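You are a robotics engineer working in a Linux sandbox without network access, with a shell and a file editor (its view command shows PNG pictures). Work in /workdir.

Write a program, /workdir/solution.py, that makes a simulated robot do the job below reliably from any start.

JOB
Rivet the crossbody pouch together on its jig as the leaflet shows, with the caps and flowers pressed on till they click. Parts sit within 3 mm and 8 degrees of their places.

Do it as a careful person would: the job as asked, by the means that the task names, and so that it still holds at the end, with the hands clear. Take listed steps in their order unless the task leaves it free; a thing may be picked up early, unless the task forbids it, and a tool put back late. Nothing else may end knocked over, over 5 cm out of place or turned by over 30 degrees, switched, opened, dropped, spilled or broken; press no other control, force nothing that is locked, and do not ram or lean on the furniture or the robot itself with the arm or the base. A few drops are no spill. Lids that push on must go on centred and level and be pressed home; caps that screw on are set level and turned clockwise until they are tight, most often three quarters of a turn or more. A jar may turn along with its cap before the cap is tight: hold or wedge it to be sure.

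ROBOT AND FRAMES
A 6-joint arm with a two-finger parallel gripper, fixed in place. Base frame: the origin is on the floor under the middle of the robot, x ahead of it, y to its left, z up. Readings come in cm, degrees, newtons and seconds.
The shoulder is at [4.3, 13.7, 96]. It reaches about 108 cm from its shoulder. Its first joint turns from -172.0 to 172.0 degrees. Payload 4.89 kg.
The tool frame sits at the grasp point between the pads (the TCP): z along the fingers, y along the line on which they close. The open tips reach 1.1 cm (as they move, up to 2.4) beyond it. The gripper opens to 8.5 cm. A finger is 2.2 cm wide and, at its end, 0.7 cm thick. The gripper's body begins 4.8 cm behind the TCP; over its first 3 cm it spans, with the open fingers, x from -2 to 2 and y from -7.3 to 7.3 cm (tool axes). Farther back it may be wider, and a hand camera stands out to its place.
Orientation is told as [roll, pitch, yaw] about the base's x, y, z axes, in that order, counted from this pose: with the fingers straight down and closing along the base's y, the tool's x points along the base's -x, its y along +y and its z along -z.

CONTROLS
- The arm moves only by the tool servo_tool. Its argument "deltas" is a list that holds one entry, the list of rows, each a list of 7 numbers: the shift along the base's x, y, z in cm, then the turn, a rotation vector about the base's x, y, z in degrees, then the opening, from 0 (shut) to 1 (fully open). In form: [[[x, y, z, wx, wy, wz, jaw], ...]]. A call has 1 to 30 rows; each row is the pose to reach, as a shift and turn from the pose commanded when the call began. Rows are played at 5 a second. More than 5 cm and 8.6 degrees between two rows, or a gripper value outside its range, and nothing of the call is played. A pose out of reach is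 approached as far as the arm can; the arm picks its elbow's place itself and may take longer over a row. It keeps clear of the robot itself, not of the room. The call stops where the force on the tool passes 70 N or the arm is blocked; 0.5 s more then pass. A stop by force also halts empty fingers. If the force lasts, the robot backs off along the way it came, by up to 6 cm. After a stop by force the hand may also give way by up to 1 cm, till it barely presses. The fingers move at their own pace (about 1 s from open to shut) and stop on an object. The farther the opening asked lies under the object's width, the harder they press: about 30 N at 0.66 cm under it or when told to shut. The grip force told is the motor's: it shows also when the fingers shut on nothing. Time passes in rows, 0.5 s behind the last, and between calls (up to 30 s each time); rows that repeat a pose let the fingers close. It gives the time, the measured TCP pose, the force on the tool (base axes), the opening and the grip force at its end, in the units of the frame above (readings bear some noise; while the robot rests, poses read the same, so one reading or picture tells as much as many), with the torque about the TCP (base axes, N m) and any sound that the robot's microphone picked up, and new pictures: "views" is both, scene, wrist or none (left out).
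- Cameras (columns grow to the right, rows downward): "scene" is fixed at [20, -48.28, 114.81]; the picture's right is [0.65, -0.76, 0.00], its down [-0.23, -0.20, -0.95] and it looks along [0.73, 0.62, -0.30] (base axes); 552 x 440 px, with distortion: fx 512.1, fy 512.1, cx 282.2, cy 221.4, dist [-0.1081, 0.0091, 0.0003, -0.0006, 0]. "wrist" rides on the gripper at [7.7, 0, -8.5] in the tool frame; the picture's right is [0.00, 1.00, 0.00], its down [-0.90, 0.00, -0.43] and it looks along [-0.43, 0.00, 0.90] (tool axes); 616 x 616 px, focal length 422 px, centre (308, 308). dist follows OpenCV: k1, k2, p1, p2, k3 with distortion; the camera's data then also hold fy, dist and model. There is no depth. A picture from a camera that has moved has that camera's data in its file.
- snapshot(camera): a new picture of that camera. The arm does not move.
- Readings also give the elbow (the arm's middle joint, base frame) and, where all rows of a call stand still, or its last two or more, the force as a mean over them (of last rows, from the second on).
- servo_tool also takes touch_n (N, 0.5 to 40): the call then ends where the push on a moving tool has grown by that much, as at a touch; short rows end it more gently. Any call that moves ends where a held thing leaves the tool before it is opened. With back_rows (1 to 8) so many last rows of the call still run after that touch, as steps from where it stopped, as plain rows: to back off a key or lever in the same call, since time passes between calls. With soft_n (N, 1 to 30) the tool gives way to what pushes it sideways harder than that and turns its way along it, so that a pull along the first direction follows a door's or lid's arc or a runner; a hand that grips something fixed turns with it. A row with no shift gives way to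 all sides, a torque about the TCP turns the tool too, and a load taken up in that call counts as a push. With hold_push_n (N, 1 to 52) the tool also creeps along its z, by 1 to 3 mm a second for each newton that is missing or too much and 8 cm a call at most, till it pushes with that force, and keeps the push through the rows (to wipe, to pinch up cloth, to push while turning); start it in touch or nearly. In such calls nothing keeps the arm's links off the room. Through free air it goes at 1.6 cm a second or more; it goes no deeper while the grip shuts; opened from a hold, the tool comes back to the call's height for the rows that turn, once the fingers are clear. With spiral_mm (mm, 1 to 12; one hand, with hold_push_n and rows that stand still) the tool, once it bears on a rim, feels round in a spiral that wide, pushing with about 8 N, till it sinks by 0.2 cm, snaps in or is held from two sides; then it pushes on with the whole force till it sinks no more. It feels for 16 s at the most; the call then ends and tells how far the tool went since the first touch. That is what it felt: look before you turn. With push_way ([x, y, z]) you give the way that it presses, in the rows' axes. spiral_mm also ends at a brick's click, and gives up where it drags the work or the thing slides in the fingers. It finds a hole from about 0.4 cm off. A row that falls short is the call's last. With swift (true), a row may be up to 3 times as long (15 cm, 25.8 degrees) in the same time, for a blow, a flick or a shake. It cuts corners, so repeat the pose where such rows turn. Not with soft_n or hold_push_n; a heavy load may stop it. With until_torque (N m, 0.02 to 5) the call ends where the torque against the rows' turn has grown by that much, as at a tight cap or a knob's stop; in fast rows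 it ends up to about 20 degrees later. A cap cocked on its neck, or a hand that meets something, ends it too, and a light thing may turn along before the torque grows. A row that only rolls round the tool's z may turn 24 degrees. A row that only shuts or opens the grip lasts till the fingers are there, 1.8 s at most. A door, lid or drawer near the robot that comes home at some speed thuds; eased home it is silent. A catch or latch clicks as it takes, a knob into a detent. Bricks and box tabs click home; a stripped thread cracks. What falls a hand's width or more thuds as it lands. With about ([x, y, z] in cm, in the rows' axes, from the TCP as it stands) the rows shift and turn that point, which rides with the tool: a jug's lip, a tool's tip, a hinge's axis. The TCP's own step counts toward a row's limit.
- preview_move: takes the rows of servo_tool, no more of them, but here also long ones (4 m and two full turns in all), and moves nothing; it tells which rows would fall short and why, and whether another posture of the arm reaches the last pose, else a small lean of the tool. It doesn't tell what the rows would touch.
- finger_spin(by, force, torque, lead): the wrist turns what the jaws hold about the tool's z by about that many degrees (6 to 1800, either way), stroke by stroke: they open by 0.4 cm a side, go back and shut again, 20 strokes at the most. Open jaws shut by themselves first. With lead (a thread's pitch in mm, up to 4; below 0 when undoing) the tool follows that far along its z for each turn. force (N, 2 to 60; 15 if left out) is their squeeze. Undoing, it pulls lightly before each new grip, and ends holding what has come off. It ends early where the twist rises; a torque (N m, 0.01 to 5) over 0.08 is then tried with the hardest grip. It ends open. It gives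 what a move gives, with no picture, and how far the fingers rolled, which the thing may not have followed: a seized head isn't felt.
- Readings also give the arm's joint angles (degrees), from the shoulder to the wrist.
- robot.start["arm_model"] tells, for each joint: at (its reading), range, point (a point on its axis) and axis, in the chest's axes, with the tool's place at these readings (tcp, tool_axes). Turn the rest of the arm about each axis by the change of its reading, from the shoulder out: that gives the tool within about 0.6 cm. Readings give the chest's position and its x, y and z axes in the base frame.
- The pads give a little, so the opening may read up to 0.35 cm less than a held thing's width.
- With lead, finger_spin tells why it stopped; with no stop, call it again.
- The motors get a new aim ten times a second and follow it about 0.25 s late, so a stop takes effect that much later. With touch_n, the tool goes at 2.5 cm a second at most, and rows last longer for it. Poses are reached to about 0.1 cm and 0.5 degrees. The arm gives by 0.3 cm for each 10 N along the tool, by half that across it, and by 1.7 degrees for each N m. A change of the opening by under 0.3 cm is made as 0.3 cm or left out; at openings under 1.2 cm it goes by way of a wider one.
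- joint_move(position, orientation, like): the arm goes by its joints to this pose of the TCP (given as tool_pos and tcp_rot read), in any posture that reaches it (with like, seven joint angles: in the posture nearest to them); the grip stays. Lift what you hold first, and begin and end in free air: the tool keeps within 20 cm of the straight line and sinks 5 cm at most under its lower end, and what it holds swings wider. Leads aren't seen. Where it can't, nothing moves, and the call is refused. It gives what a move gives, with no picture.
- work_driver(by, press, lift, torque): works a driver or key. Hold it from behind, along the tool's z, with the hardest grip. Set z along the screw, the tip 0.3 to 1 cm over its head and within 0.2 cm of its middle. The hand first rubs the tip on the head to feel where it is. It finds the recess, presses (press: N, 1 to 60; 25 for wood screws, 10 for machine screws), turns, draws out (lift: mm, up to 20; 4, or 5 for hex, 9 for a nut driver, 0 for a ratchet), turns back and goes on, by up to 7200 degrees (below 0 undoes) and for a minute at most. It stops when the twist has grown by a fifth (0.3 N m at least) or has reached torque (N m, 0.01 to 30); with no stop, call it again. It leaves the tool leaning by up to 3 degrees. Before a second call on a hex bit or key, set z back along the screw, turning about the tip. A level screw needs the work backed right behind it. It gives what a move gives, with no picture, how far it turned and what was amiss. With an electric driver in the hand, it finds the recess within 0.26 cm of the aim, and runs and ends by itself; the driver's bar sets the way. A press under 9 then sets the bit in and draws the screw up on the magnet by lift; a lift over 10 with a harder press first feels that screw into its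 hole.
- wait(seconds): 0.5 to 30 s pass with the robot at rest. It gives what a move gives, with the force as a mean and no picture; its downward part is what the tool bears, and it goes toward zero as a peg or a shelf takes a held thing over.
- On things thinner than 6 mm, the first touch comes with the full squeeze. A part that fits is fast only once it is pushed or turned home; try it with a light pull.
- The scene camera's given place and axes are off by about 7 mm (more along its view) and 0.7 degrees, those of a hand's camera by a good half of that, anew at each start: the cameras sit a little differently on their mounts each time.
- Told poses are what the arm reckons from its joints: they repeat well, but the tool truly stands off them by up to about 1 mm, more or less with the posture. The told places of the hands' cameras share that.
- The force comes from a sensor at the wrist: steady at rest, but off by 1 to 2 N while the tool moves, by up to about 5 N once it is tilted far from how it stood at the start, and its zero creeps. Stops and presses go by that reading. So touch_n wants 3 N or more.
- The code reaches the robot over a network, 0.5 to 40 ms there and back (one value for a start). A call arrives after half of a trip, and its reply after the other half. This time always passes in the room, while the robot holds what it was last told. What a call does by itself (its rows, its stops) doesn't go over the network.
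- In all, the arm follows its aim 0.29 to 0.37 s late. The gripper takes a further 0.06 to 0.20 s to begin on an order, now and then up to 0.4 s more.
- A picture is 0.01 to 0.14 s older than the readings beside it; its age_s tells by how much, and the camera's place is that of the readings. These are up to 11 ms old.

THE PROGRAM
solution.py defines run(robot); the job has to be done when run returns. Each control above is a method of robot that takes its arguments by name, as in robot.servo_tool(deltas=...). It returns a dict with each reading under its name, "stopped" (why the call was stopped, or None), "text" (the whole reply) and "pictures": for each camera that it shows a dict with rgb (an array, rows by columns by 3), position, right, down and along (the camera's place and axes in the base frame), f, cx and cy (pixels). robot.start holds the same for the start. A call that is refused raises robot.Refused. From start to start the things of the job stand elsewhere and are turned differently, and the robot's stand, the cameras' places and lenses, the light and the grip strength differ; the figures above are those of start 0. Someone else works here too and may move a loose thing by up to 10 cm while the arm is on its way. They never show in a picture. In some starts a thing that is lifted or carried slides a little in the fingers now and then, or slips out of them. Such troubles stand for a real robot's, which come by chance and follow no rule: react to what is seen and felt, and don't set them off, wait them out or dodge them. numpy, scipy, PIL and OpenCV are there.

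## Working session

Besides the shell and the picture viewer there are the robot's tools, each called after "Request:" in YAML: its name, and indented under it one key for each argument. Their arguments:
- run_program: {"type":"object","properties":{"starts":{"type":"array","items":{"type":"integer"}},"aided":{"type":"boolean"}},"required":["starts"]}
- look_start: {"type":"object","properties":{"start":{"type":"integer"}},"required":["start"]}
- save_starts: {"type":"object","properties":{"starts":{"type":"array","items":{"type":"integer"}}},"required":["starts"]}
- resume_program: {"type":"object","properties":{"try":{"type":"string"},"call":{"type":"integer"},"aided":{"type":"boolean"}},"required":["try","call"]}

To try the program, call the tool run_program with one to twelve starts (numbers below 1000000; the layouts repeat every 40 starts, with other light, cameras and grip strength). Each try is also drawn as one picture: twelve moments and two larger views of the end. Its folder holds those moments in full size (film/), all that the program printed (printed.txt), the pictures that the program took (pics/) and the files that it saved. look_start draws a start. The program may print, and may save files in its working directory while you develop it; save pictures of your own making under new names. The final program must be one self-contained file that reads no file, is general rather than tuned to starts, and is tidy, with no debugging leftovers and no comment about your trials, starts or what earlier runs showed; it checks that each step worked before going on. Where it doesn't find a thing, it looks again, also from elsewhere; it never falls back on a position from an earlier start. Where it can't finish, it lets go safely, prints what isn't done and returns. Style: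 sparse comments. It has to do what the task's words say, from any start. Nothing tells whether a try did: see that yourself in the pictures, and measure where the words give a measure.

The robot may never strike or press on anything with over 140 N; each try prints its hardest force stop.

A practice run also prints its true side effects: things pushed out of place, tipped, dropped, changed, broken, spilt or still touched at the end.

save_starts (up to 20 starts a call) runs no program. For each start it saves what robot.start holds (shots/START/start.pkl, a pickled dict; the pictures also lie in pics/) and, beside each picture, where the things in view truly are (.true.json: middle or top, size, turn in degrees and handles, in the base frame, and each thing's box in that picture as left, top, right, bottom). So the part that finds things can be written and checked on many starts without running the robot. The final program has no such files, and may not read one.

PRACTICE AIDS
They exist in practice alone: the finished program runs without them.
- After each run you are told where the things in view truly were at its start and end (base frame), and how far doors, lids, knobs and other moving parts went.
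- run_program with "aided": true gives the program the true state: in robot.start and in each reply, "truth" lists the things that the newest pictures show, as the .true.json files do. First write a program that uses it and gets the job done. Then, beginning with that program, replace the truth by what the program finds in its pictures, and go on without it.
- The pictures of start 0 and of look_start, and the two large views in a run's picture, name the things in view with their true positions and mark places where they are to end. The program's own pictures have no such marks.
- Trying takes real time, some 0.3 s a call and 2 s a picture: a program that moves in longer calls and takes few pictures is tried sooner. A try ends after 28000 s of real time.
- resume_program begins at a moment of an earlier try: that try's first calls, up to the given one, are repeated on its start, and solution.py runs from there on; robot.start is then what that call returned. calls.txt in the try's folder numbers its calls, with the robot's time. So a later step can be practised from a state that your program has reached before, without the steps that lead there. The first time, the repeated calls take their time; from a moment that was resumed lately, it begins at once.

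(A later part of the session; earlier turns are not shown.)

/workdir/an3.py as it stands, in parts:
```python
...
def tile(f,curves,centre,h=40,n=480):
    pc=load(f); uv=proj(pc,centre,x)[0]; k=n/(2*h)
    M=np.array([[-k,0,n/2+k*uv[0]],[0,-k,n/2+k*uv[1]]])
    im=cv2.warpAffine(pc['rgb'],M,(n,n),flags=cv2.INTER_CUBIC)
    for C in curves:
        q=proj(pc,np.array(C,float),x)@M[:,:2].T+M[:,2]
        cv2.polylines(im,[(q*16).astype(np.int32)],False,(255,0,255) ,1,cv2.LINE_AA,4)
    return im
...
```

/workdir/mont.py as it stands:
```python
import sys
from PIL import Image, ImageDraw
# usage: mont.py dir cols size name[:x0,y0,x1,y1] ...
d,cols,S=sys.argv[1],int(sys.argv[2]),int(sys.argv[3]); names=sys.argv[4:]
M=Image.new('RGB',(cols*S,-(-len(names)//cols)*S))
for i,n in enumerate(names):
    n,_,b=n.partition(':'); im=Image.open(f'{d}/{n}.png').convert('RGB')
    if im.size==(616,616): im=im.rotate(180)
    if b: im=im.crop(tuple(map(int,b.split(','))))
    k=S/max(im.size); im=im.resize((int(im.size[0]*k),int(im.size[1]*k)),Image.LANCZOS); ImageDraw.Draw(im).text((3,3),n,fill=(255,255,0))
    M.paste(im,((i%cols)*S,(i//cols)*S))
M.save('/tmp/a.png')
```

View /tmp/a.png

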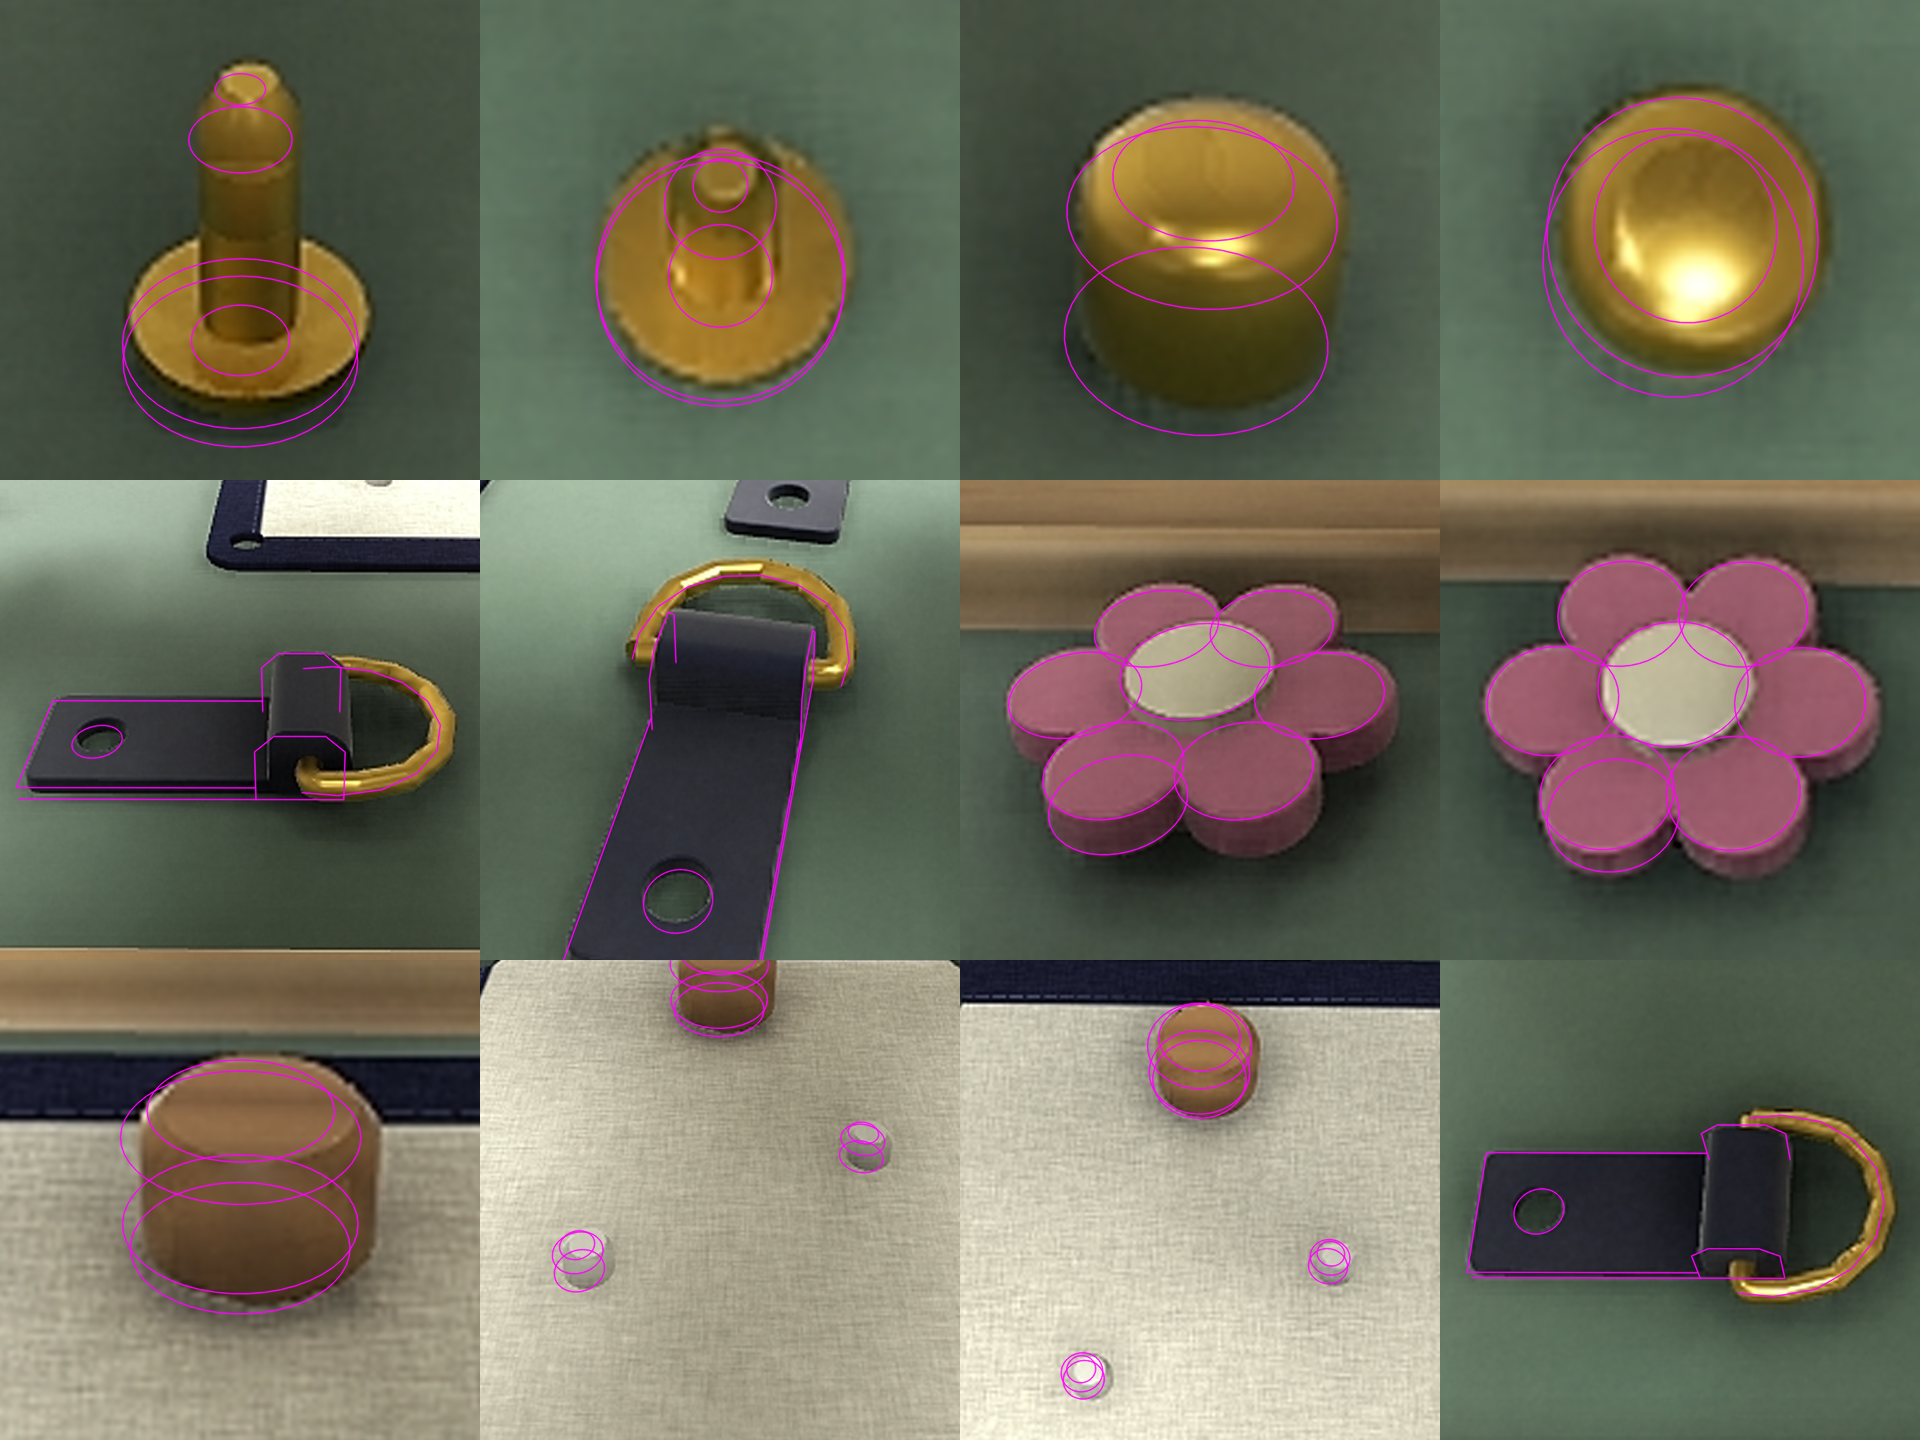

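```bash
cd /workdir
mkdir -p src; cat > src/a_geom.py <<'E'
"""Rivets the crossbody pouch together on its jig, in the leaflet's order. Units: cm, degrees, N."""
import functools
import itertools

import cv2
import numpy as np
from scipy.optimize import least_squares
from scipy.spatial.transform import Rotation

UP = np.array([0.0, 0.0, 1.0])
TOOL_DOWN = np.diag([-1.0, 1.0, -1.0])


def turn(vector):
    return Rotation.from_rotvec(np.array(vector, float), degrees=True).as_matrix()


def turn_of(matrix):
    return Rotation.from_matrix(matrix).as_rotvec(degrees=True)


def wrap(angle, period=360.0):
    return (angle + period / 2) % period - period / 2


def heading(vector):
    return float(np.degrees(np.arctan2(vector[1], vector[0])))


def apart(a, b):
    return float(np.hypot(a[0] - b[0], a[1] - b[1]))


def leaning(yaw, lean):
    """Tool axes with the fingertips swung out from straight down by lean, toward yaw."""
    return turn([0, 0, yaw]) @ turn([0, -lean, 0]) @ TOOL_DOWN


class Pose:
    def __init__(self, t=(0, 0, 0), R=None, yaw=0.0):
        self.t = np.array(t, float)
        self.R = turn([0, 0, yaw]) if R is None else R

    def __call__(self, points):
        return np.asarray(points, float) @ self.R.T + self.t

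    def __mul__(self, other):
        return Pose(self(other.t), self.R @ other.R)

    def inverse(self):
        return Pose(-self.R.T @ self.t, self.R.T)

    def shifted(self, by):
        return Pose(self.t + by, self.R)

    def raised(self, by):
        return self.shifted(UP * by)

    def turned(self, R, about):
        return Pose(R @ (self.t - about) + about, R @ self.R)

    @property
    def yaw(self):
        return heading(self.R[:, 0])

    @property
    def slant(self):
        return float(np.degrees(np.arccos(np.clip(self.R[2, 2], -1, 1))))


E
cat > src/b_shapes.py <<'E'
# Shapes are unions of convex point sets. The jig's x runs from its near sockets to the far ones.

def circle(radius, z, centre=(0, 0), n=24):
    a = np.linspace(0, 2 * np.pi, n, endpoint=False)
    return np.c_[centre[0] + radius * np.cos(a), centre[1] + radius * np.sin(a), np.full(n, z)]


def lathe(profile, centre=(0, 0)):
    return np.vstack([circle(r, z, centre) for r, z in profile])


def box(xs, ys, zs):
    return np.array(list(itertools.product(xs, ys, zs)), float)


def prism(outline, *heights):
    return np.vstack([np.c_[outline[:, :2], np.full(len(outline), z)] for z in heights])


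def rounded(x0, x1, half, near, far):
    """Outline of a rectangle whose near and far corners are rounded by these radii."""
    a = np.radians(np.linspace(0, 90, 7))
    side = np.vstack([np.c_[x0 + near * (1 - np.cos(a)), half - near * (1 - np.sin(a))],
                      np.c_[x1 - far * (1 - np.cos(a)), half - far * (1 - np.sin(a))]])
    return np.vstack([side, side * [1, -1]])


class Edge:
    """An outline across which a colour measure drops. With through, it is seen through a hole."""

    def __init__(self, measure, pieces, cover=(), through=False):
        self.measure, self.pieces, self.cover, self.through = measure, list(pieces), list(cover), through


class Part:
    def __init__(self, name, edges, centre, radius, height):
        self.name, self.edges = name, edges
        self.centre, self.radius, self.height = np.array(centre, float), radius, height


SOCKETS = [np.array([u, v, 0.0]) for u in (13.5, 9.5, 0.0) for v in (4.4, -4.4)]
SOCKET_DEPTH = 0.3
RING_RADIUS = 0.78
SHEET = 0.2
MAT_UNDER_JIG = 0.95
TABLE_UNDER_JIG = 1.45
REST_CENTRE = np.array([13.5, 7.6, 0.5])

POST_HEAD = lathe([(0.55, 0.0), (0.6, 0.1), (0.6, 0.16)])
POST_STEM = lathe([(0.25, 0.16), (0.25, 1.5), (0.14, 1.72)])
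POST = Part("rivet post", [Edge("gold", [POST_HEAD, POST_STEM])], (0, 0, 0.8), 0.6, 1.72)
CAP_BODY = lathe([(0.6, 0.0), (0.6, 0.72), (0.54, 0.84), (0.35, 0.93), (0.1, 0.96)])
CAP = Part("rivet cap", [Edge("gold", [CAP_BODY])], (0, 0, 0.45), 0.6, 0.96)

PETALS = [lathe([(0.53, 0.5), (0.53, 0.85)], c) for c in circle(1.0, 0, n=12)[1::2]]
BUTTON = lathe([(0.6, 0.85), (0.6, 1.1)])
FLOWER_BODY = PETALS + [lathe([(0.95, 0.5), (0.95, 0.85)])]
YELLOW = Part("yellow flower", [Edge("gold", FLOWER_BODY, [BUTTON])], (0, 0, 0.7), 1.55, 1.2)
PINK = Part("pink flower", [Edge("magenta", FLOWER_BODY, [BUTTON])], (0, 0, 0.7), 1.55, 1.2)
STUDS = {YELLOW: np.array([4.8, -1.9, SHEET]), PINK: np.array([3.0, 1.6, SHEET])}

# A tab's x runs from its hole to its ring.
TAB_STRAP = prism(rounded(-0.85, 3.4, 0.9, 0.2, 0.0), 0, SHEET)
TAB_FOLD = np.vstack([box((2.25, 3.45), (-0.9, 0.9), (0, 0.75)), box((2.55, 3.15), (-0.9, 0.9), (1.05,))])
RING_PATH = np.array([(2.85, 1.33, 0.5)] + [(3.4 + 1.42 * np.sin(a), 1.35 * np.cos(a), 0.5)
                                           for a in np.linspace(0, np.pi, 9)] + [(2.85, -1.33, 0.5)])
RING_WIRE = 0.17 * np.vstack([circle(np.cos(a), np.sin(a), n=8) for a in np.radians([-75, -35, 0, 35, 75])])
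TAB_RING = [np.vstack([a + RING_WIRE, b + RING_WIRE])
            for a, b in zip(RING_PATH, np.roll(RING_PATH, -1, axis=0))]
TAB_HOLE = [circle(0.34, 0), circle(0.34, SHEET)]
TAB = Part("strap tab", [Edge("dark", [TAB_STRAP, TAB_FOLD], TAB_RING[:-1]),
                         Edge("gold", TAB_RING[:-1], [TAB_FOLD, TAB_RING[-1]]),
                         Edge("light", TAB_HOLE, through=True)], (2.05, 0, 0.3), 3.0, 1.05)


def panel(name, length, knob, corner):
    holes = [s for s in SOCKETS if s[0] < length]
    knob_body = lathe([(0.76, SHEET), (0.8, 0.45), (0.8, 1.15), (0.66, 1.33)], (knob, 0))
    bores = [[circle(0.34, 0, h), circle(0.34, SHEET, h)] for h in holes]
    face = prism(rounded(0.1, length - 1.0, 4.2, 0.0, max(corner - 1.0, 0.0)), SHEET)
    rim = prism(rounded(-0.9, length, 5.2, 0.8, corner), 0, SHEET)
    edges = [Edge("white", [face], [knob_body] + [b[1] for b in bores]), Edge("dark", [rim], [knob_body]),
             Edge("brown", [knob_body])] + [Edge("light", b, [face], through=True) for b in bores]
    part = Part(name, edges, (knob, 0, 0.7), 0.8, 1.33)
    part.length, part.holes, part.face, part.rim = length, holes, face, rim
    return part


BACK = panel("back panel", 18.3, 16.35, 4.5)
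TALL = panel("tall pocket", 14.5, 12.2, 0.0)
SHORT = panel("short pocket", 10.5, 8.1, 0.0)
PANELS = [BACK, TALL, SHORT]

PAD_HALF = 1.1


def tip_reach(opening):
    """How far the fingertips stand beyond the tool's centre point."""
    return float(np.sqrt(5.7 ** 2 - (opening / 2 - 0.65) ** 2) - 3.3)


def finger_shapes(opening):
    y, z = opening / 2, tip_reach(opening)
    pad = box((-PAD_HALF, PAD_HALF), (y, y + 0.7), (z - 3.8, z))
    back = np.vstack([box((-PAD_HALF, PAD_HALF), (y + 0.3, y + 1.45), (z - 0.6,)),
                      box((-1.4, 1.4), (y + 0.3, y + 1.8), (z - 3.8,))])
    links = np.vstack([box((-2.0, 2.0), (y + 0.1, y + 1.6), (z - 3.7,)), box((-1.4, 1.4), (y + 3.6,), (z - 4.3,)),
                       box((-2.0, 2.0), (0.3, 7.3), (-6.5,))])
    return [piece * [1, side, 1] for piece in (pad, back, links) for side in (1, -1)]


E
cat > src/c_vision.py <<'E'
class View:
    """A wrist picture, with the camera placed from the tool's pose and the mount."""

    def __init__(self, picture, tool, mount, opening, balance):
        self.picture, self.tool, self.opening = picture, tool, opening
        self.camera = tool * mount
        self.focal = np.array([picture["f"], picture.get("fy", picture["f"])], float)
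        self.middle = np.array([picture["cx"], picture["cy"]], float) - 0.5
        rgb = np.asarray(picture["rgb"], np.float32)
        if picture.get("dist") is not None:
            K = np.array([[self.focal[0], 0, self.middle[0]], [0, self.focal[1], self.middle[1]], [0, 0, 1]])
            rgb = cv2.undistort(rgb, K, np.array(picture["dist"], float))
        self.rgb = cv2.GaussianBlur(rgb, (0, 0), 0.7) * np.float32(balance)
        self.measures = {}

    def local(self, points):
        return (np.asarray(points, float) - self.camera.t) @ self.camera.R

    def project(self, points):
        q = self.local(points)
        return q[..., :2] / np.maximum(q[..., 2:], 0.3) * self.focal + self.middle

    def on_plane(self, pixels, z):
        flat = (np.asarray(pixels, float) - self.middle) / self.focal
        rays = np.concatenate([flat, np.ones_like(flat[..., :1])], axis=-1) @ self.camera.R.T
        return self.camera.t + rays * (z - self.camera.t[2]) / np.minimum(rays[..., 2:], -0.02)

    def scale(self, point):
        return self.focal[0] / max(self.local(point)[2], 1.0)

    def draw(self, pieces, pose):
        mask = np.zeros(self.rgb.shape[:2], np.uint8)
        for piece in pieces:
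            hull = cv2.convexHull(np.int32(self.project(pose(piece)) * 16))
            cv2.fillConvexPoly(mask, hull, 1, shift=4)
        return mask

    @functools.cached_property
    def free(self):
        hidden = cv2.dilate(self.draw(finger_shapes(self.opening), self.tool), np.ones((5, 5), np.uint8))
        hidden[:2] = hidden[-2:] = hidden[:, :2] = hidden[:, -2:] = 1
        return np.float32(1 - hidden)

    def __getitem__(self, name):
        if name not in self.measures:
            r, g, b = cv2.split(self.rgb)
            self.measures[name] = np.float32({
                "gold": lambda: ((r + g) / 2 - b) / ((r + g) / 2 + b + 20),
                "brown": lambda: (r - b) / (r + b + 20),
                "red": lambda: (r - np.maximum(g, b)) / (r + 20),
                "green": lambda: (g - r) / (g + r + 20),
                "blue": lambda: (b - g) / (b + g + 20),
                "magenta": lambda: (r + b - 2 * g) / (r + g + b + 30),
                "white": lambda: np.minimum(np.minimum(r, g), b) / 255,
                "light": lambda: np.sqrt(g / 255),
                "dark": lambda: -np.sqrt(g / 255),
            }[name]())
        return self.measures[name]

    @staticmethod
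    def sample(image, pixels):
        pixels = np.float32(pixels)
        grid = pixels.reshape(-1, pixels.shape[-2] if pixels.ndim > 2 else 1, 2)
        if not grid.size:
            return np.zeros(pixels.shape[:-1], np.float32)
        return cv2.remap(image, grid, None, cv2.INTER_LINEAR).reshape(pixels.shape[:-1])

    def blobs(self, mask, z, least, most):
        """Connected regions with an area between least and most (cm2), as pixel arrays."""
        count, labels, stats, centres = cv2.connectedComponentsWithStats(np.uint8(mask & (self.free > 0)))
        for i in np.flatnonzero(stats[1:, 4] >= 8) + 1:
            spot = self.on_plane(centres[i], z)
            if least <= stats[i, 4] / self.scale(spot) ** 2 <= most and apart(spot, self.camera.t) < 60:
                x, y, w, h = stats[i, :4]
                yield np.argwhere(labels[y:y + h, x:x + w] == i)[:, ::-1] + [x, y]


def hull_of(view, pose, piece):
    """Corners (in the piece's frame and in pixels) and outward normals of a piece's silhouette."""
    pixels = view.project(pose(piece))
    order = cv2.convexHull(np.float32(pixels), returnPoints=False)[:, 0]
    corners = pixels[order]
    sides = np.roll(corners, -1, axis=0) - corners
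    lengths = np.maximum(np.linalg.norm(sides, axis=1), 1e-6)
    normals = sides[:, ::-1] * [1, -1] / lengths[:, None]
    normals *= np.sign(np.sum(normals * (corners - corners.mean(0))))
    return piece[order], corners, normals, lengths


def outline(view, pose, edge):
    """Visible points of an edge, in the part's frame, with their outward normals in the picture."""
    hulls = [hull_of(view, pose, piece) for piece in edge.pieces + edge.cover]
    points, normals = [np.zeros((0, 3))], [np.zeros((0, 2))]
    for k, (corners, _, outward, lengths) in enumerate(hulls[:len(edge.pieces)]):
        ends = np.cumsum(np.minimum(lengths, 900))
        along = np.arange(0.5, ends[-1], max(1.5, ends[-1] / 500))
        side = np.searchsorted(ends, along)
        share = ((ends[side] - along) / np.minimum(lengths, 900)[side])[:, None]
        spots = corners[side] * share + np.roll(corners, -1, axis=0)[side] * (1 - share)
        pixels = view.project(pose(spots))
        keep = (view.sample(view.free, pixels) > 0.99) & (view.local(pose(spots))[:, 2] > 1.5)
        for j, (_, others, facing, _) in enumerate(hulls):
            if j != k:
                outside = (pixels @ facing.T - np.sum(others * facing, axis=1)).max(axis=1)
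                if j >= len(edge.pieces):
                    keep &= outside > 1.5
                else:
                    keep &= outside < 0.1 if edge.through else outside > 0.2
        points.append(spots[keep])
        normals.append(outward[side][keep])
    return np.vstack(points), np.vstack(normals)


def find_drops(view, measure, pixels, normals, reach):
    """Offset along each normal at which the measure drops most, and by how much."""
    steps = np.arange(-reach - 1.5, reach + 1.51, 0.5)
    profile = view.sample(view[measure], pixels[:, None] + steps[:, None] * normals[:, None])
    drop, steps = profile[:, :-4] - profile[:, 4:], steps[2:-2]
    best = np.argmax(drop[:, 1:-1] * np.exp(-0.4 * (steps[1:-1] / reach) ** 2), axis=1) + 1
    before, at, after = (drop[np.arange(len(best)), best + k] for k in (-1, 0, 1))
    bend = np.maximum(2 * at - before - after, 1e-4)
    return steps[best] + 0.5 * np.clip(0.5 * (after - before) / bend, -1, 1), at


class Fit:
    def __init__(self, part, pose, shares, counts):
        self.part, self.pose, self.shares, self.counts = part, pose, shares, counts
        self.share = shares[0]
        self.place = pose(part.centre)


FLAT = (0.5, 0.5, 0.01, 0.02, 0.02, 8.0)
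ROUND = (0.5, 0.5, 0.01, 0.02, 0.02, 0.02)


def fit(view, part, guess, spread, reach=0.5, axes=None, edges=None):
    """Refines a pose on the part's edges. spread is the doubt in it: shifts and turns along axes."""
    edges = edges or part.edges
    axes = np.kron(np.eye(2), np.eye(3) if axes is None else axes)
    prior = np.zeros((6 + len(edges),) * 2)
    prior[:6, :6] = axes @ np.diag(1 / np.square(spread)) @ axes.T
    prior[6:, 6:] = np.eye(len(edges)) / 0.3 ** 2
    pose, bias = guess, np.zeros(len(edges))
    widest = float(np.clip(reach * view.scale(guess(part.centre)), 3, 30))
    for width in [widest, widest, *np.geomspace(widest, 2.0, 4)[1:]]:
        pivot = pose(part.centre)
        rows, gaps, groups, seen = [], [], [], []
        for k, edge in enumerate(edges):
            points, normals = outline(view, pose, edge)
            world = pose(points)
            gap, drop = find_drops(view, edge.measure, view.project(world), normals, round(2 * width) / 2)
            q, n = view.local(world), normals * view.focal
            pull = np.c_[n, -np.sum(n * q[:, :2], axis=1) / q[:, 2]] / q[:, 2:] @ view.camera.R.T
            rows.append(np.c_[pull, np.radians(np.cross(world - pivot, pull)), np.tile(np.eye(len(edges))[k], (len(q), 1))])
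            gaps.append(gap - bias[k])
            groups.append(np.full(len(q), k))
            seen.append(np.clip((drop - 0.02) / 0.05, 0, 1))
        rows, gaps, groups, seen = np.vstack(rows), *map(np.concatenate, (gaps, groups, seen))
        off = np.r_[pivot - guess(part.centre), turn_of(pose.R @ guess.R.T), bias]
        step = np.zeros(len(off))
        for soft in np.geomspace(width / 1.5, max(width / 5, 0.5), 5):
            weight = seen / (1 + ((gaps - rows @ step) / soft) ** 2) ** 2
            step = np.linalg.solve(rows.T @ (rows * weight[:, None]) + prior, rows.T @ (weight * gaps) - prior @ off)
        pose, bias = pose.turned(turn(step[3:6]), pivot).shifted(step[:3]), bias + step[6:]
    good = (np.abs(gaps - rows @ step) < 1.0) & (seen > 0.4)
    counts = np.bincount(groups, minlength=len(edges))
    result = Fit(part, pose, np.bincount(groups, good, len(edges)) / np.maximum(counts, 1), counts)
    result.bias = bias  #DEV
    return result


def find_rings(view, z):
    """Pixels of the middles of the whole red socket rings in a view."""
    r, g, b = cv2.split(view.rgb)
    strength = np.clip(r - np.maximum(g, b) - 8, 0, None)
    mask = cv2.dilate(np.uint8((view["red"] > 0.13) & (view["gold"] < 0.27) & (view["magenta"] > 0.1)), np.ones((3, 3)))
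    found = []
    for pixels in view.blobs(mask > 0, z, 0.15, 3.0):
        spots, weight = view.on_plane(pixels, z)[:, :2], strength[pixels[:, 1], pixels[:, 0]] + 1e-3
        root = np.sqrt(weight)
        *centre, rest = np.linalg.lstsq(np.c_[2 * spots, np.ones(len(spots))] * root[:, None],
                                        np.sum(spots ** 2, axis=1) * root, rcond=None)[0]
        radius = np.sqrt(max(rest + np.dot(centre, centre), 0))
        away = spots - centre
        scatter = np.sqrt(np.average((np.linalg.norm(away, axis=1) - radius) ** 2, weights=weight))
        sectors = np.histogram(np.arctan2(away[:, 1], away[:, 0]), 12, (-np.pi, np.pi))[0]
        if abs(radius / RING_RADIUS - 1) < 0.25 and scatter < 0.12 and np.count_nonzero(sectors) >= 11:
            found.append(view.project([*centre, z]))
    return found


E
cat > off.py <<'E'
import pickle,glob,sys
src=''.join(open(f).read() for f in sorted(glob.glob('/workdir/src/[a-c]_*.py')))
exec(src)
np.set_printoptions(precision=3,suppress=True,linewidth=170)
def load(p): return pickle.load(open(p,'rb'))
def axes_of(pc):
    u,_,v=np.linalg.svd(np.c_[pc['right'],pc['down'],pc['along']]); return u@v
M0=np.c_[[0,1,0],[-.9028,0,-.4305],[-.4305,0,.9028]]; u,_,v=np.linalg.svd(M0); M0=u@v
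def tool_of(pc): return Pose(pc['tool_pos'],axes_of(pc)@M0.T)
def mount_of(x): return Pose(np.array([7.7,0,-8.5])+x[:3],M0@turn(x[3:6]))
def overlay(view,items,centre=None,h=60,n=480,fingers=False):
    uv=view.middle if centre is None else view.project(centre); k=n/(2*h)
    M=np.array([[-k,0,n/2+k*uv[0]],[0,-k,n/2+k*uv[1]]])
    im=cv2.warpAffine(np.uint8(np.clip(view.picture['rgb'],0,255)),M,(n,n),flags=cv2.INTER_CUBIC)
    for edges,pose in items:
        for e in edges:
            P,N=outline(view,pose,e)
            for q in view.project(pose(P))@M[:,:2].T+M[:,2]: cv2.circle(im,(int(q[0]*8),int(q[1]*8)),5,(255,0,255) if e.measure!='magenta' else (0,255,255),-1,cv2.LINE_AA,3)
    if fingers:
        for p in finger_shapes(view.opening):
            q=hull_of(view,view.tool,p)[1]@M[:,:2].T+M[:,2]; cv2.polylines(im,[np.int32(q*8)],True,(0,255,0),1,cv2.LINE_AA,3)
    return im
def sheet(T,cols,path='/tmp/a.png'):
    while len(T)%cols: T.append(np.zeros_like(T[0]))
    cv2.imwrite(path,np.vstack([np.hstack(T[i:i+cols]) for i in range(0,len(T),cols)])[:,:,::-1])
E
cat > an4.py <<'E'
from off import *
import time
r4,r5,r6='runs/004_start0/','runs/005_start0/','runs/006_start0/'
pcs=[load(f'{r5}j{i}.pkl') for i in range(12)]
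obs=[]
J=Pose([85.3,16.5,76.45])
for pc in pcs:
    v=View(pc,tool_of(pc),mount_of(np.zeros(6)),pc['width'],[1,1,1.08])
    for px in find_rings(v,76.45):
        d=[apart(J(s),v.on_plane(px,76.45)) for s in SOCKETS]; obs.append((v,np.argmin(d),px))
def res(p,obs):
    J=Pose(p[6:9],yaw=p[9]); m=mount_of(p[:6]); out=[]
    for v,j,px in obs:
        v.camera=v.tool*m; out.append((v.on_plane(px,p[8])-J(SOCKETS[j]))[:2])
    return np.concatenate(out)
s=least_squares(res,np.r_[np.zeros(6),J.t,0],args=(obs,)); print(len(obs),s.x,s.fun.std()); X=s.x; np.save('/tmp/X0.npy',X)
def V(f):
    pc=load(f+'.pkl'); return View(pc,tool_of(pc),mount_of(X),pc['width'],[1,1,1.08])
T=[]
for f in ('j2','f0','f2','f3'): T.append(overlay(V(r5+f),[],h=308,fingers=True))
def multi(part,pose,files,spread,h):
    for f in files:
        v=V(f); t=time.time(); F=fit(v,part,pose,spread); print(part.name,f[-9:],F.pose.t,round(F.pose.yaw,2),round(F.pose.slant,2),F.shares[:4],F.counts[:4],F.bias[:3],round(time.time()-t,2))
    T.append(overlay(v,[(part.edges,F.pose)],F.place,h))
Z=75.52
multi(POST,Pose([78.05,-4.8,Z]),[r4+'trayR',r4+'trayRa',r6+'lowposts'],ROUND,45)
multi(CAP,Pose([86.45,-4.9,Z]),[r4+'trayR',r4+'trayRa',r4+'trayRd',r6+'lowposts',r6+'lowcaps'],ROUND,35)
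multi(PINK,Pose([94.4,-1.5,Z]),[r4+'trayR',r4+'trayRa',r4+'trayRd',r6+'lowcaps',r6+'lowflow'],FLAT,65)
multi(TAB,Pose([79,-13.9,Z],yaw=-90),[r4+'trayR',r4+'trayRb',r6+'lowtab2',r6+'lowtab'],FLAT,115)
FREE=(.5,.5,.5,2,2,5)
multi(SHORT,Pose([84.9,-20,Z]),[r4+'trayR',r4+'trayRb',r6+'lowshort',r4+'trayRc'],FREE,200)
multi(TALL,Pose([78.9,38.8,Z],yaw=-1.4),[r5+'p0',r5+'p1',r5+'p2'],FREE,200)
multi(BACK,Pose([77.8,52.8,Z],yaw=-1.4),[r5+'p3',r5+'p4',r6+'bp_pre',r6+'bp_at',r5+'p5'],FREE,200)
multi(BACK,Pose([77.5,52.7,Z+3],yaw=-1.4),[r6+'bp_up'],FREE,308)
sheet(T,4)
E
python3 an4.py
```

```text
61 [ 0.349  0.144 -0.101 -0.153 -0.431 -0.282 85.292 16.537 76.414  0.047] 0.009519286771284776
rivet post rt0/trayR [78.04  -4.769 75.52 ] 0.0 0.0 [0.973] [37] [0.164] 0.01
rivet post t0/trayRa [78.078 -4.78  75.52 ] -0.0 0.0 [1.] [64] [0.043] 0.01
rivet post /lowposts [78.129 -4.8   75.519] 0.0 0.0 [0.694] [124] [-0.388] 0.01
rivet cap rt0/trayR [86.518 -4.776 75.52 ] -0.0 0.0 [0.911] [45] [-0.318] 0.01
rivet cap t0/trayRa [86.505 -4.827 75.52 ] -0.0 0.0 [0.871] [62] [-0.453] 0.01
rivet cap t0/trayRd [86.508 -4.861 75.52 ] -0.0 0.0 [1.] [75] [-0.306] 0.01
rivet cap /lowposts [86.501 -4.858 75.519] 0.0 0.0 [1.] [63] [-0.631] 0.01
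rivet cap 0/lowcaps [86.491 -4.836 75.518] -0.0 0.0 [0.811] [95] [-0.724] 0.01
pink flower rt0/trayR [94.4  -1.5  75.52] 0.0 0.0 [0.] [0] [0.] 0.01
pink flower t0/trayRa [94.341 -1.498 75.521] -0.43 0.0 [0.93] [114] [0.883] 0.01
pink flower t0/trayRd [94.351 -1.51  75.522] -0.59 0.0 [0.942] [156] [1.055] 0.02
pink flower 0/lowcaps [94.267 -1.512 75.522] -0.79 0.0 [0.982] [110] [0.752] 0.02
pink flower 0/lowflow [94.349 -1.531 75.527] -0.13 0.0 [0.956] [205] [1.248] 0.02
strap tab rt0/trayR [ 79.028 -13.754  75.52 ] -90.58 0.0 [0.743 0.679 0.346] [113  81  26] [-0.29   0.233 -0.06 ] 0.03
strap tab t0/trayRb [ 79.02  -13.789  75.52 ] -90.35 0.0 [0.698 0.592 0.233] [172 130  30] [-0.29   0.557  0.008] 0.04
strap tab 0/lowtab2 [ 79.042 -13.913  75.51 ] -89.86 0.0 [0.732 0.168 0.863] [261 137  51] [-0.746 -0.642  0.12 ] 0.04
strap tab t0/lowtab [ 79.092 -13.885  75.511] -90.19 0.0 [0.773 0.463 0.441] [229 149  34] [-0.125 -0.409 -0.14 ] 0.04
short pocket rt0/trayR [ 84.875 -19.908  75.606] -0.4 0.62 [1.    1.    0.766 1.   ] [188 241  64  14] [-0.306  0.069  0.038] 0.03
short pocket t0/trayRb [ 84.922 -19.928  75.501] -0.33 0.06 [1.    0.985 0.973 1.   ] [345 469  73  11] [-0.456 -0.277 -0.184] 0.04
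short pocket /lowshort [ 84.935 -19.942  75.458] -0.4 0.1 [1.    1.    0.903 1.   ] [284 275 103  14] [-0.183 -0.195 -0.232] 0.04
short pocket t0/trayRc [ 84.869 -19.962  75.493] -0.35 0.14 [1.    0.966 0.765 1.   ] [456 500  85  17] [-0.519 -0.157 -0.037] 0.04
tall pocket start0/p0 [78.924 38.826 75.466] -1.43 0.12 [1.    0.984 0.761 1.   ] [450 500  67  15] [-0.511  0.122 -0.124] 0.04
tall pocket start0/p1 [78.924 38.852 75.516] -1.4 0.08 [1.    0.974 0.963 1.   ] [443 500  81  14] [-0.536  0.234 -0.099] 0.05
tall pocket start0/p2 [78.945 38.854 75.512] -1.41 0.09 [1.    1.    0.816 1.   ] [281 296  98  20] [-0.433  0.481 -0.037] 0.05
back panel start0/p3 [77.823 52.858 75.446] -1.4 0.01 [0.82  0.833 1.    1.   ] [284 300  66  13] [-0.251  0.248 -0.022] 0.04
back panel start0/p4 [77.713 52.855 75.475] -1.41 0.12 [0.855 0.845 0.765 1.   ] [442 489  68  11] [-0.585 -0.031  0.018] 0.05
back panel t0/bp_pre [77.637 52.868 75.609] -1.49 1.0 [0.856 0.853 0.609 0.7  ] [201 177  87  10] [-0.37   0.109  0.15 ] 0.04
back panel rt0/bp_at [77.624 52.904 75.558] -1.44 0.91 [0.836 0.826 0.689 0.167] [122  69 119   6] [-0.222  0.001  0.045] 0.04
back panel start0/p5 [77.775 52.876 75.426] -1.4 0.07 [0.79  0.825 0.793 1.   ] [210 212  87  17] [-0.384  0.218  0.075] 0.04
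back panel rt0/bp_up [77.308 52.792 78.543] -1.48 0.82 [0.805 0.809 0.556 0.167] [123  68  63   6] [-0.21   0.062  0.022] 0.04
```

View /tmp/a.png

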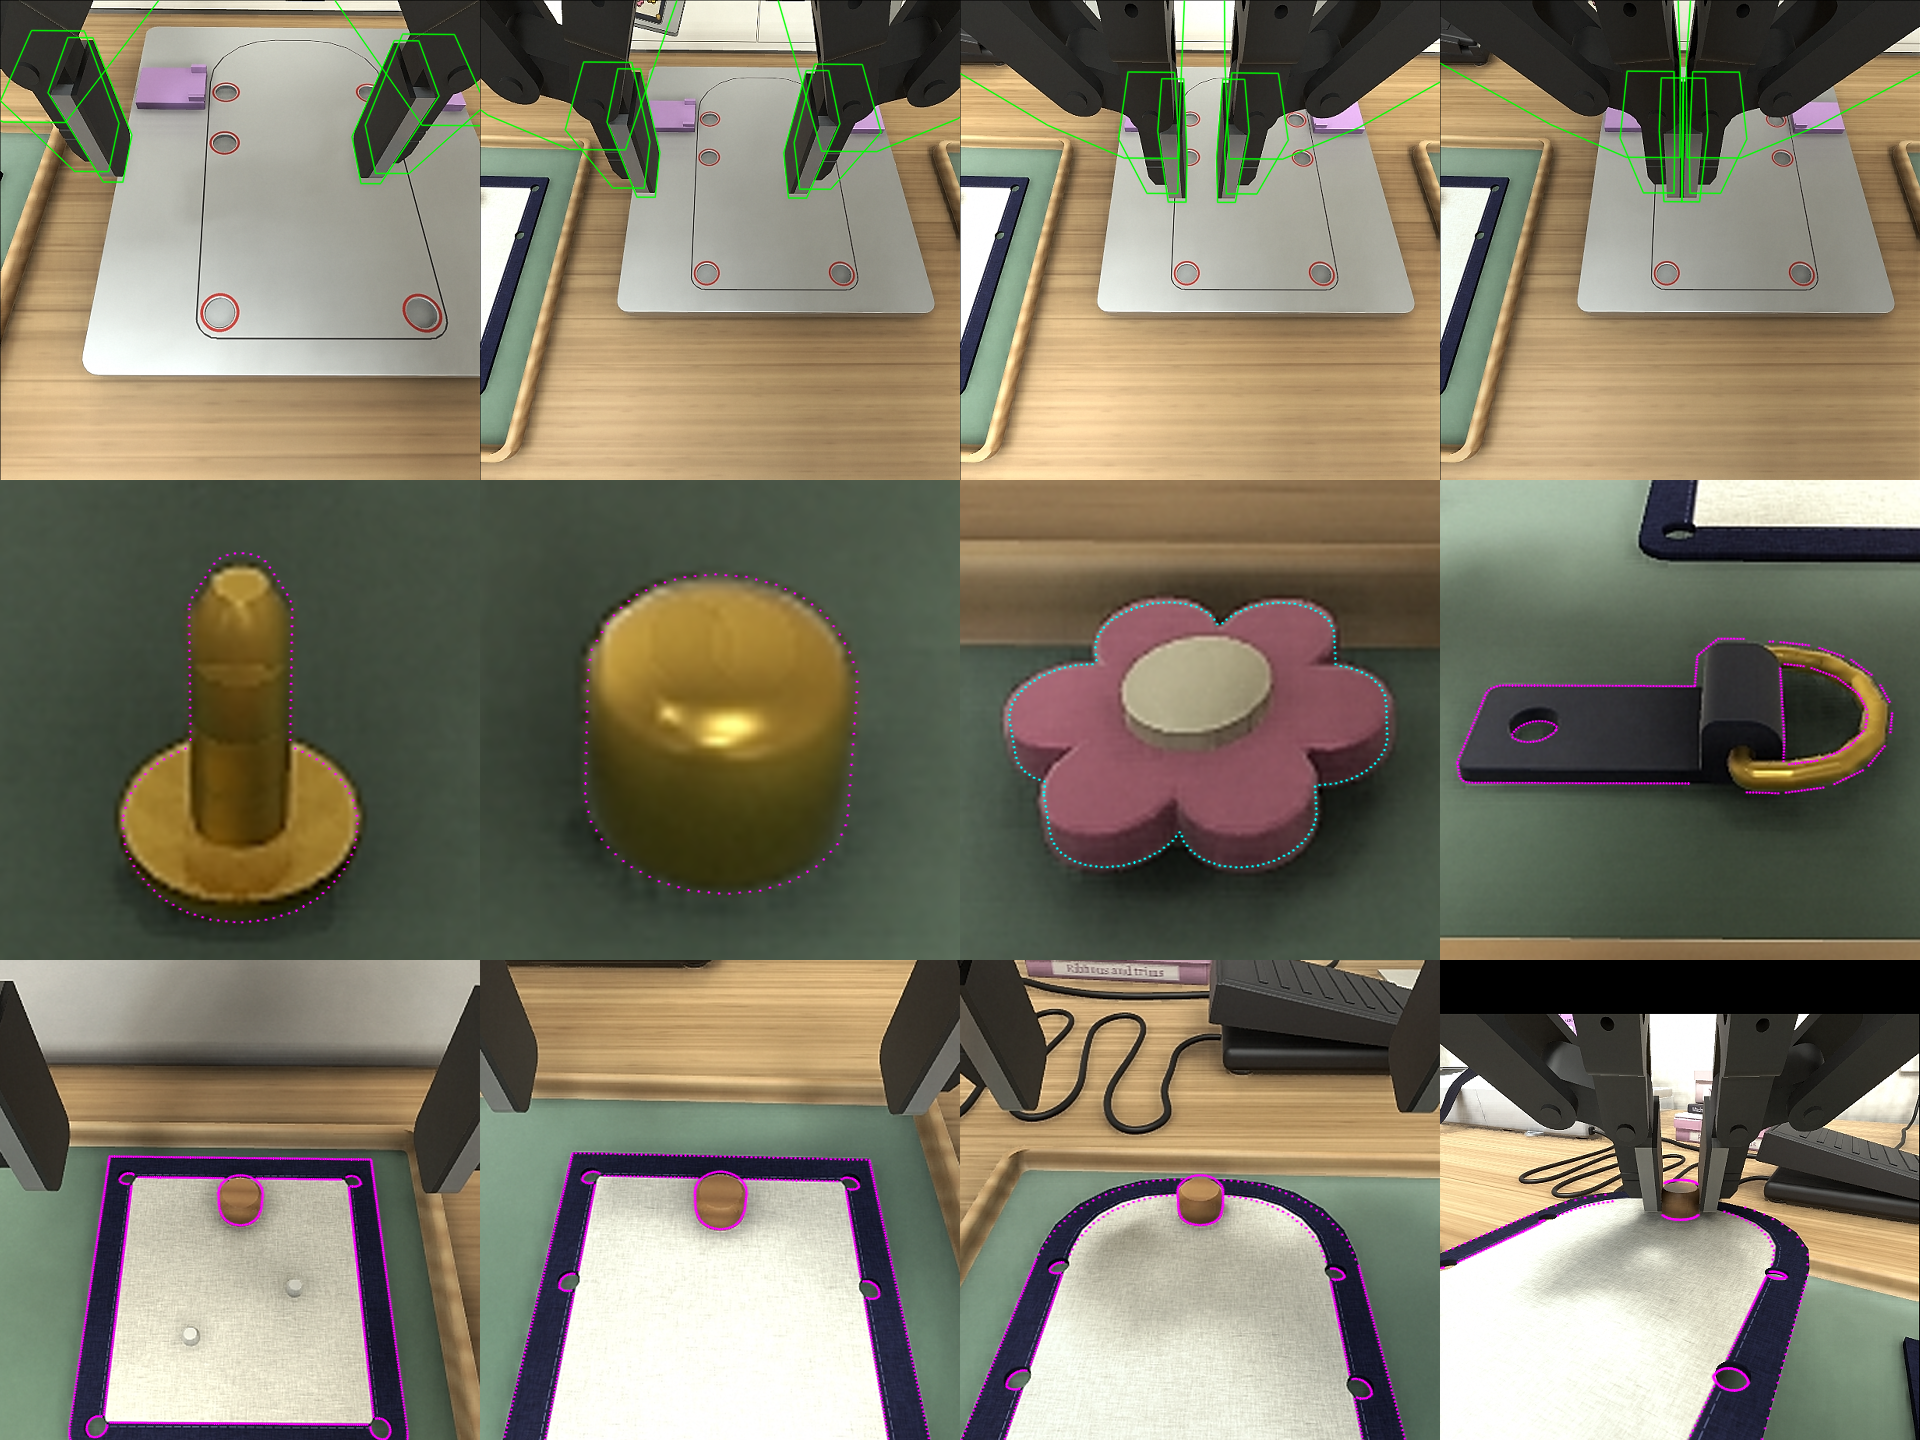

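```bash
cd /workdir; cat > an5.py <<'E'
from off import *
from scipy.spatial import cKDTree
r4,r5,r6='runs/004_start0/','runs/005_start0/','runs/006_start0/'
X=np.load('/tmp/X0.npy')
def V(f):
    pc=load(f+'.pkl'); return View(pc,tool_of(pc),mount_of(X),pc['width'],[1,1,1.08])
def opt(name,make,p0,sig,pose0,files,names):
    vs=[V(f) for f in files]; n=len(p0)
    p=np.r_[p0,pose0,np.zeros(2*len(vs))]; pri=p.copy(); S=np.r_[sig,1,1,.02,5,np.full(2*len(vs),.015)]
    def pose(p,k): return Pose(p[n:n+3]+[*p[n+4+2*k:n+6+2*k],0],yaw=p[n+3])
    for reach in (4,3,2,2):
        E=make(p[:n]); obs=[]
        for k,v in enumerate(vs):
            for j,e in enumerate(E):
                P,N=outline(v,pose(p,k),e)
                if len(P)<4: continue
                uv=v.project(pose(p,k)(P)); g,d=find_drops(v,e.measure,uv,N,reach); ok=d>.05
                if ok.sum(): obs.append((k,j,(uv+g[:,None]*N)[ok]))
        def res(p):
            E=make(p[:n]); out=[(p-pri)/S]
            for k,j,q in obs:
                d=np.array([(q@h[2].T-np.sum(h[1]*h[2],1)).max(1) for h in [hull_of(vs[k],pose(p,k),x) for x in E[j].pieces]])
                out.append(d.max(0) if E[j].through else d.min(0))
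            return np.concatenate(out)
        s=least_squares(res,p,loss='cauchy',f_scale=.6,diff_step=None,max_nfev=12,jac=lambda p:np.array([(res(p+e*2e-3)-res(p-e*2e-3))/4e-3 for e in np.eye(len(p))]).T); p=s.x
    print(name,dict(zip(names.split(),np.round(p[:n],3).tolist())),p[n:n+4],round(np.median(abs(s.fun)),2))
Z=75.47
opt('post',lambda p:[Edge('gold',[lathe([(p[0],0),(p[1],p[2]*.6),(p[1],p[2])]),lathe([(p[3],p[2]),(p[3],p[4]),(p[5],p[6])])])],[.55,.6,.16,.25,1.5,.14,1.72],[.1]*7,[78.07,-4.79,Z,0],[r4+'trayR',r4+'trayRa',r6+'lowposts',r6+'post_pre'],'r0 r t rs zs rt h')
opt('cap',lambda p:[Edge('gold',[lathe([(p[0],0),(p[0],p[1]),(p[2],p[3]),(p[4],p[5]-.03),(.1,p[5])])])],[.6,.72,.54,.84,.35,.96],[.05]*6,[86.5,-4.85,Z,0],[r4+'trayR',r4+'trayRa',r4+'trayRd',r6+'lowposts',r6+'lowcaps'],'r z1 r2 z2 r3 h')
opt('flower',lambda p:[Edge('magenta',[lathe([(p[0],p[2]),(p[0],p[3])],c) for c in circle(p[1],0,n=12)[1::2]]+[lathe([(.95,p[2]),(.95,p[3])])],[BUTTON]),Edge('white',[lathe([(p[4],p[3]),(p[4],p[5])])])],[.55,1,.5,.85,.6,1.1],[.1]*6,[94.35,-1.5,Z,0],[r4+'trayRa',r4+'trayRd',r6+'lowcaps',r6+'lowflow',r6+'lowposts'],'rp rc z0 z1 rb zb')
def tab(p):
    strap=prism(rounded(p[0],3.3,p[1],.2,0),0,p[2]); fold=np.vstack([box((p[3],p[4]),(-p[1],p[1]),(0,p[5]-.3)),box((p[3]+.09,p[4]-.09),(-p[1],p[1]),(p[5]-.09,)),box((p[3]+.3,p[4]-.3),(-p[1],p[1]),(p[5],))])
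    path=np.array([(p[6],p[7],p[8])]+[(p[9]+p[10]*np.sin(a),p[7]*np.cos(a),p[8]) for a in np.linspace(0,np.pi,9)]+[(p[6],-p[7],p[8])]); w=RING_WIRE/.17*p[11]
    ring=[np.vstack([a+w,b+w]) for a,b in zip(path,np.roll(path,-1,axis=0))]
    return [Edge('dark',[strap,fold],ring[:-1]),Edge('gold',ring[:-1],[fold,ring[-1]]),Edge('light',[circle(p[12],0),circle(p[12],p[2])],through=True)]
opt('tab',tab,[-.85,.9,.2,2.25,3.45,1.05,2.85,1.33,.5,3.4,1.42,.17,.34],[.15]*13,[79.04,-13.85,Z,-90.3],[r4+'trayR',r4+'trayRb',r6+'lowtab2',r6+'lowtab'],'x0 hw t f0 f1 fh bar rw rz rc rl wire hole')
def pan(holes_to):
  def mk(p):
    length,knob,corner,t,hr,kr,kh,inset,ci=p
    holes=[s for s in SOCKETS if s[0]<length]; kb=lathe([(kr-.04,t),(kr,.45),(kr,kh-.18),(kr-.14,kh)],(knob,0)); bores=[[circle(hr,0,h),circle(hr,t,h)] for h in holes]
    face=prism(rounded(-.9+inset,length-inset,5.2-inset,0,max(ci,0)*holes_to),t); rim=prism(rounded(-.9,length,5.2,.8,max(corner,0)*holes_to),0,t)
    return [Edge("white",[face],[kb]+[b[1] for b in bores]),Edge("dark",[rim],[kb]),Edge("brown",[kb])]+[Edge("light",b,[face],through=True) for b in bores]
  return mk
N='len knob corner t hr kr kh inset ci'; S=[.3,.3,1,.1,.1,.1,.1,.1,1]
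opt('short',pan(0),[10.5,8.1,0,.2,.34,.8,1.33,1,0],S,[84.9,-19.95,Z,-.35],[r4+'trayR',r4+'trayRb',r6+'lowshort',r4+'trayRc'],N)
opt('tall',pan(0),[14.5,12.2,0,.2,.34,.8,1.33,1,0],S,[78.93,38.85,Z,-1.4],[r5+'p0',r5+'p1',r5+'p2'],N)
opt('back',pan(1),[18.4,16.35,4.2,.2,.34,.8,1.33,1,3.2],S,[77.75,52.86,Z,-1.4],[r5+'p3',r5+'p4',r6+'bp_pre',r6+'bp_at',r5+'p5'],N)
E
time python3 an5.py
```

```text
post {'r0': 0.402, 'r': 0.603, 't': 0.338, 'rs': 0.238, 'zs': 1.535, 'rt': 0.146, 'h': 1.756} [78.042 -4.786 75.473  0.471] 0.19
cap {'r': 0.575, 'z1': 0.649, 'r2': 0.522, 'z2': 0.752, 'r3': 0.348, 'h': 0.886} [86.511 -4.844 75.543 -1.747] 0.28
flower {'rp': 0.547, 'rc': 1.044, 'z0': 0.451, 'z1': 0.87, 'rb': 0.575, 'zb': 1.121} [94.428 -1.497 75.47  -0.444] 0.28
tab {'x0': -0.831, 'hw': 0.882, 't': 0.226, 'f0': 2.399, 'f1': 3.31, 'fh': 0.982, 'bar': 2.85, 'rw': 1.24, 'rz': 0.512, 'rc': 3.48, 'rl': 1.266, 'wire': 0.19, 'hole': 0.354} [ 79.028 -13.885  75.488 -90.301] 0.22
short {'len': 10.493, 'knob': 8.07, 'corner': 0.0, 't': 0.213, 'hr': 0.35, 'kr': 0.787, 'kh': 1.351, 'inset': 1.015, 'ci': -0.0} [ 84.913 -19.929  75.456  -0.363] 0.21
tall {'len': 14.492, 'knob': 12.111, 'corner': 0.0, 't': 0.224, 'hr': 0.326, 'kr': 0.777, 'kh': 1.405, 'inset': 1.032, 'ci': -0.0} [78.916 38.855 75.525 -1.415] 0.15
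back {'len': 18.298, 'knob': 16.29, 'corner': 4.087, 't': 0.221, 'hr': 0.342, 'kr': 0.784, 'kh': 1.324, 'inset': 1.027, 'ci': 2.999} [77.755 52.868 75.474 -1.396] 0.2
real	0m34.840s
user	0m49.114s
sys	0m0.196s
```

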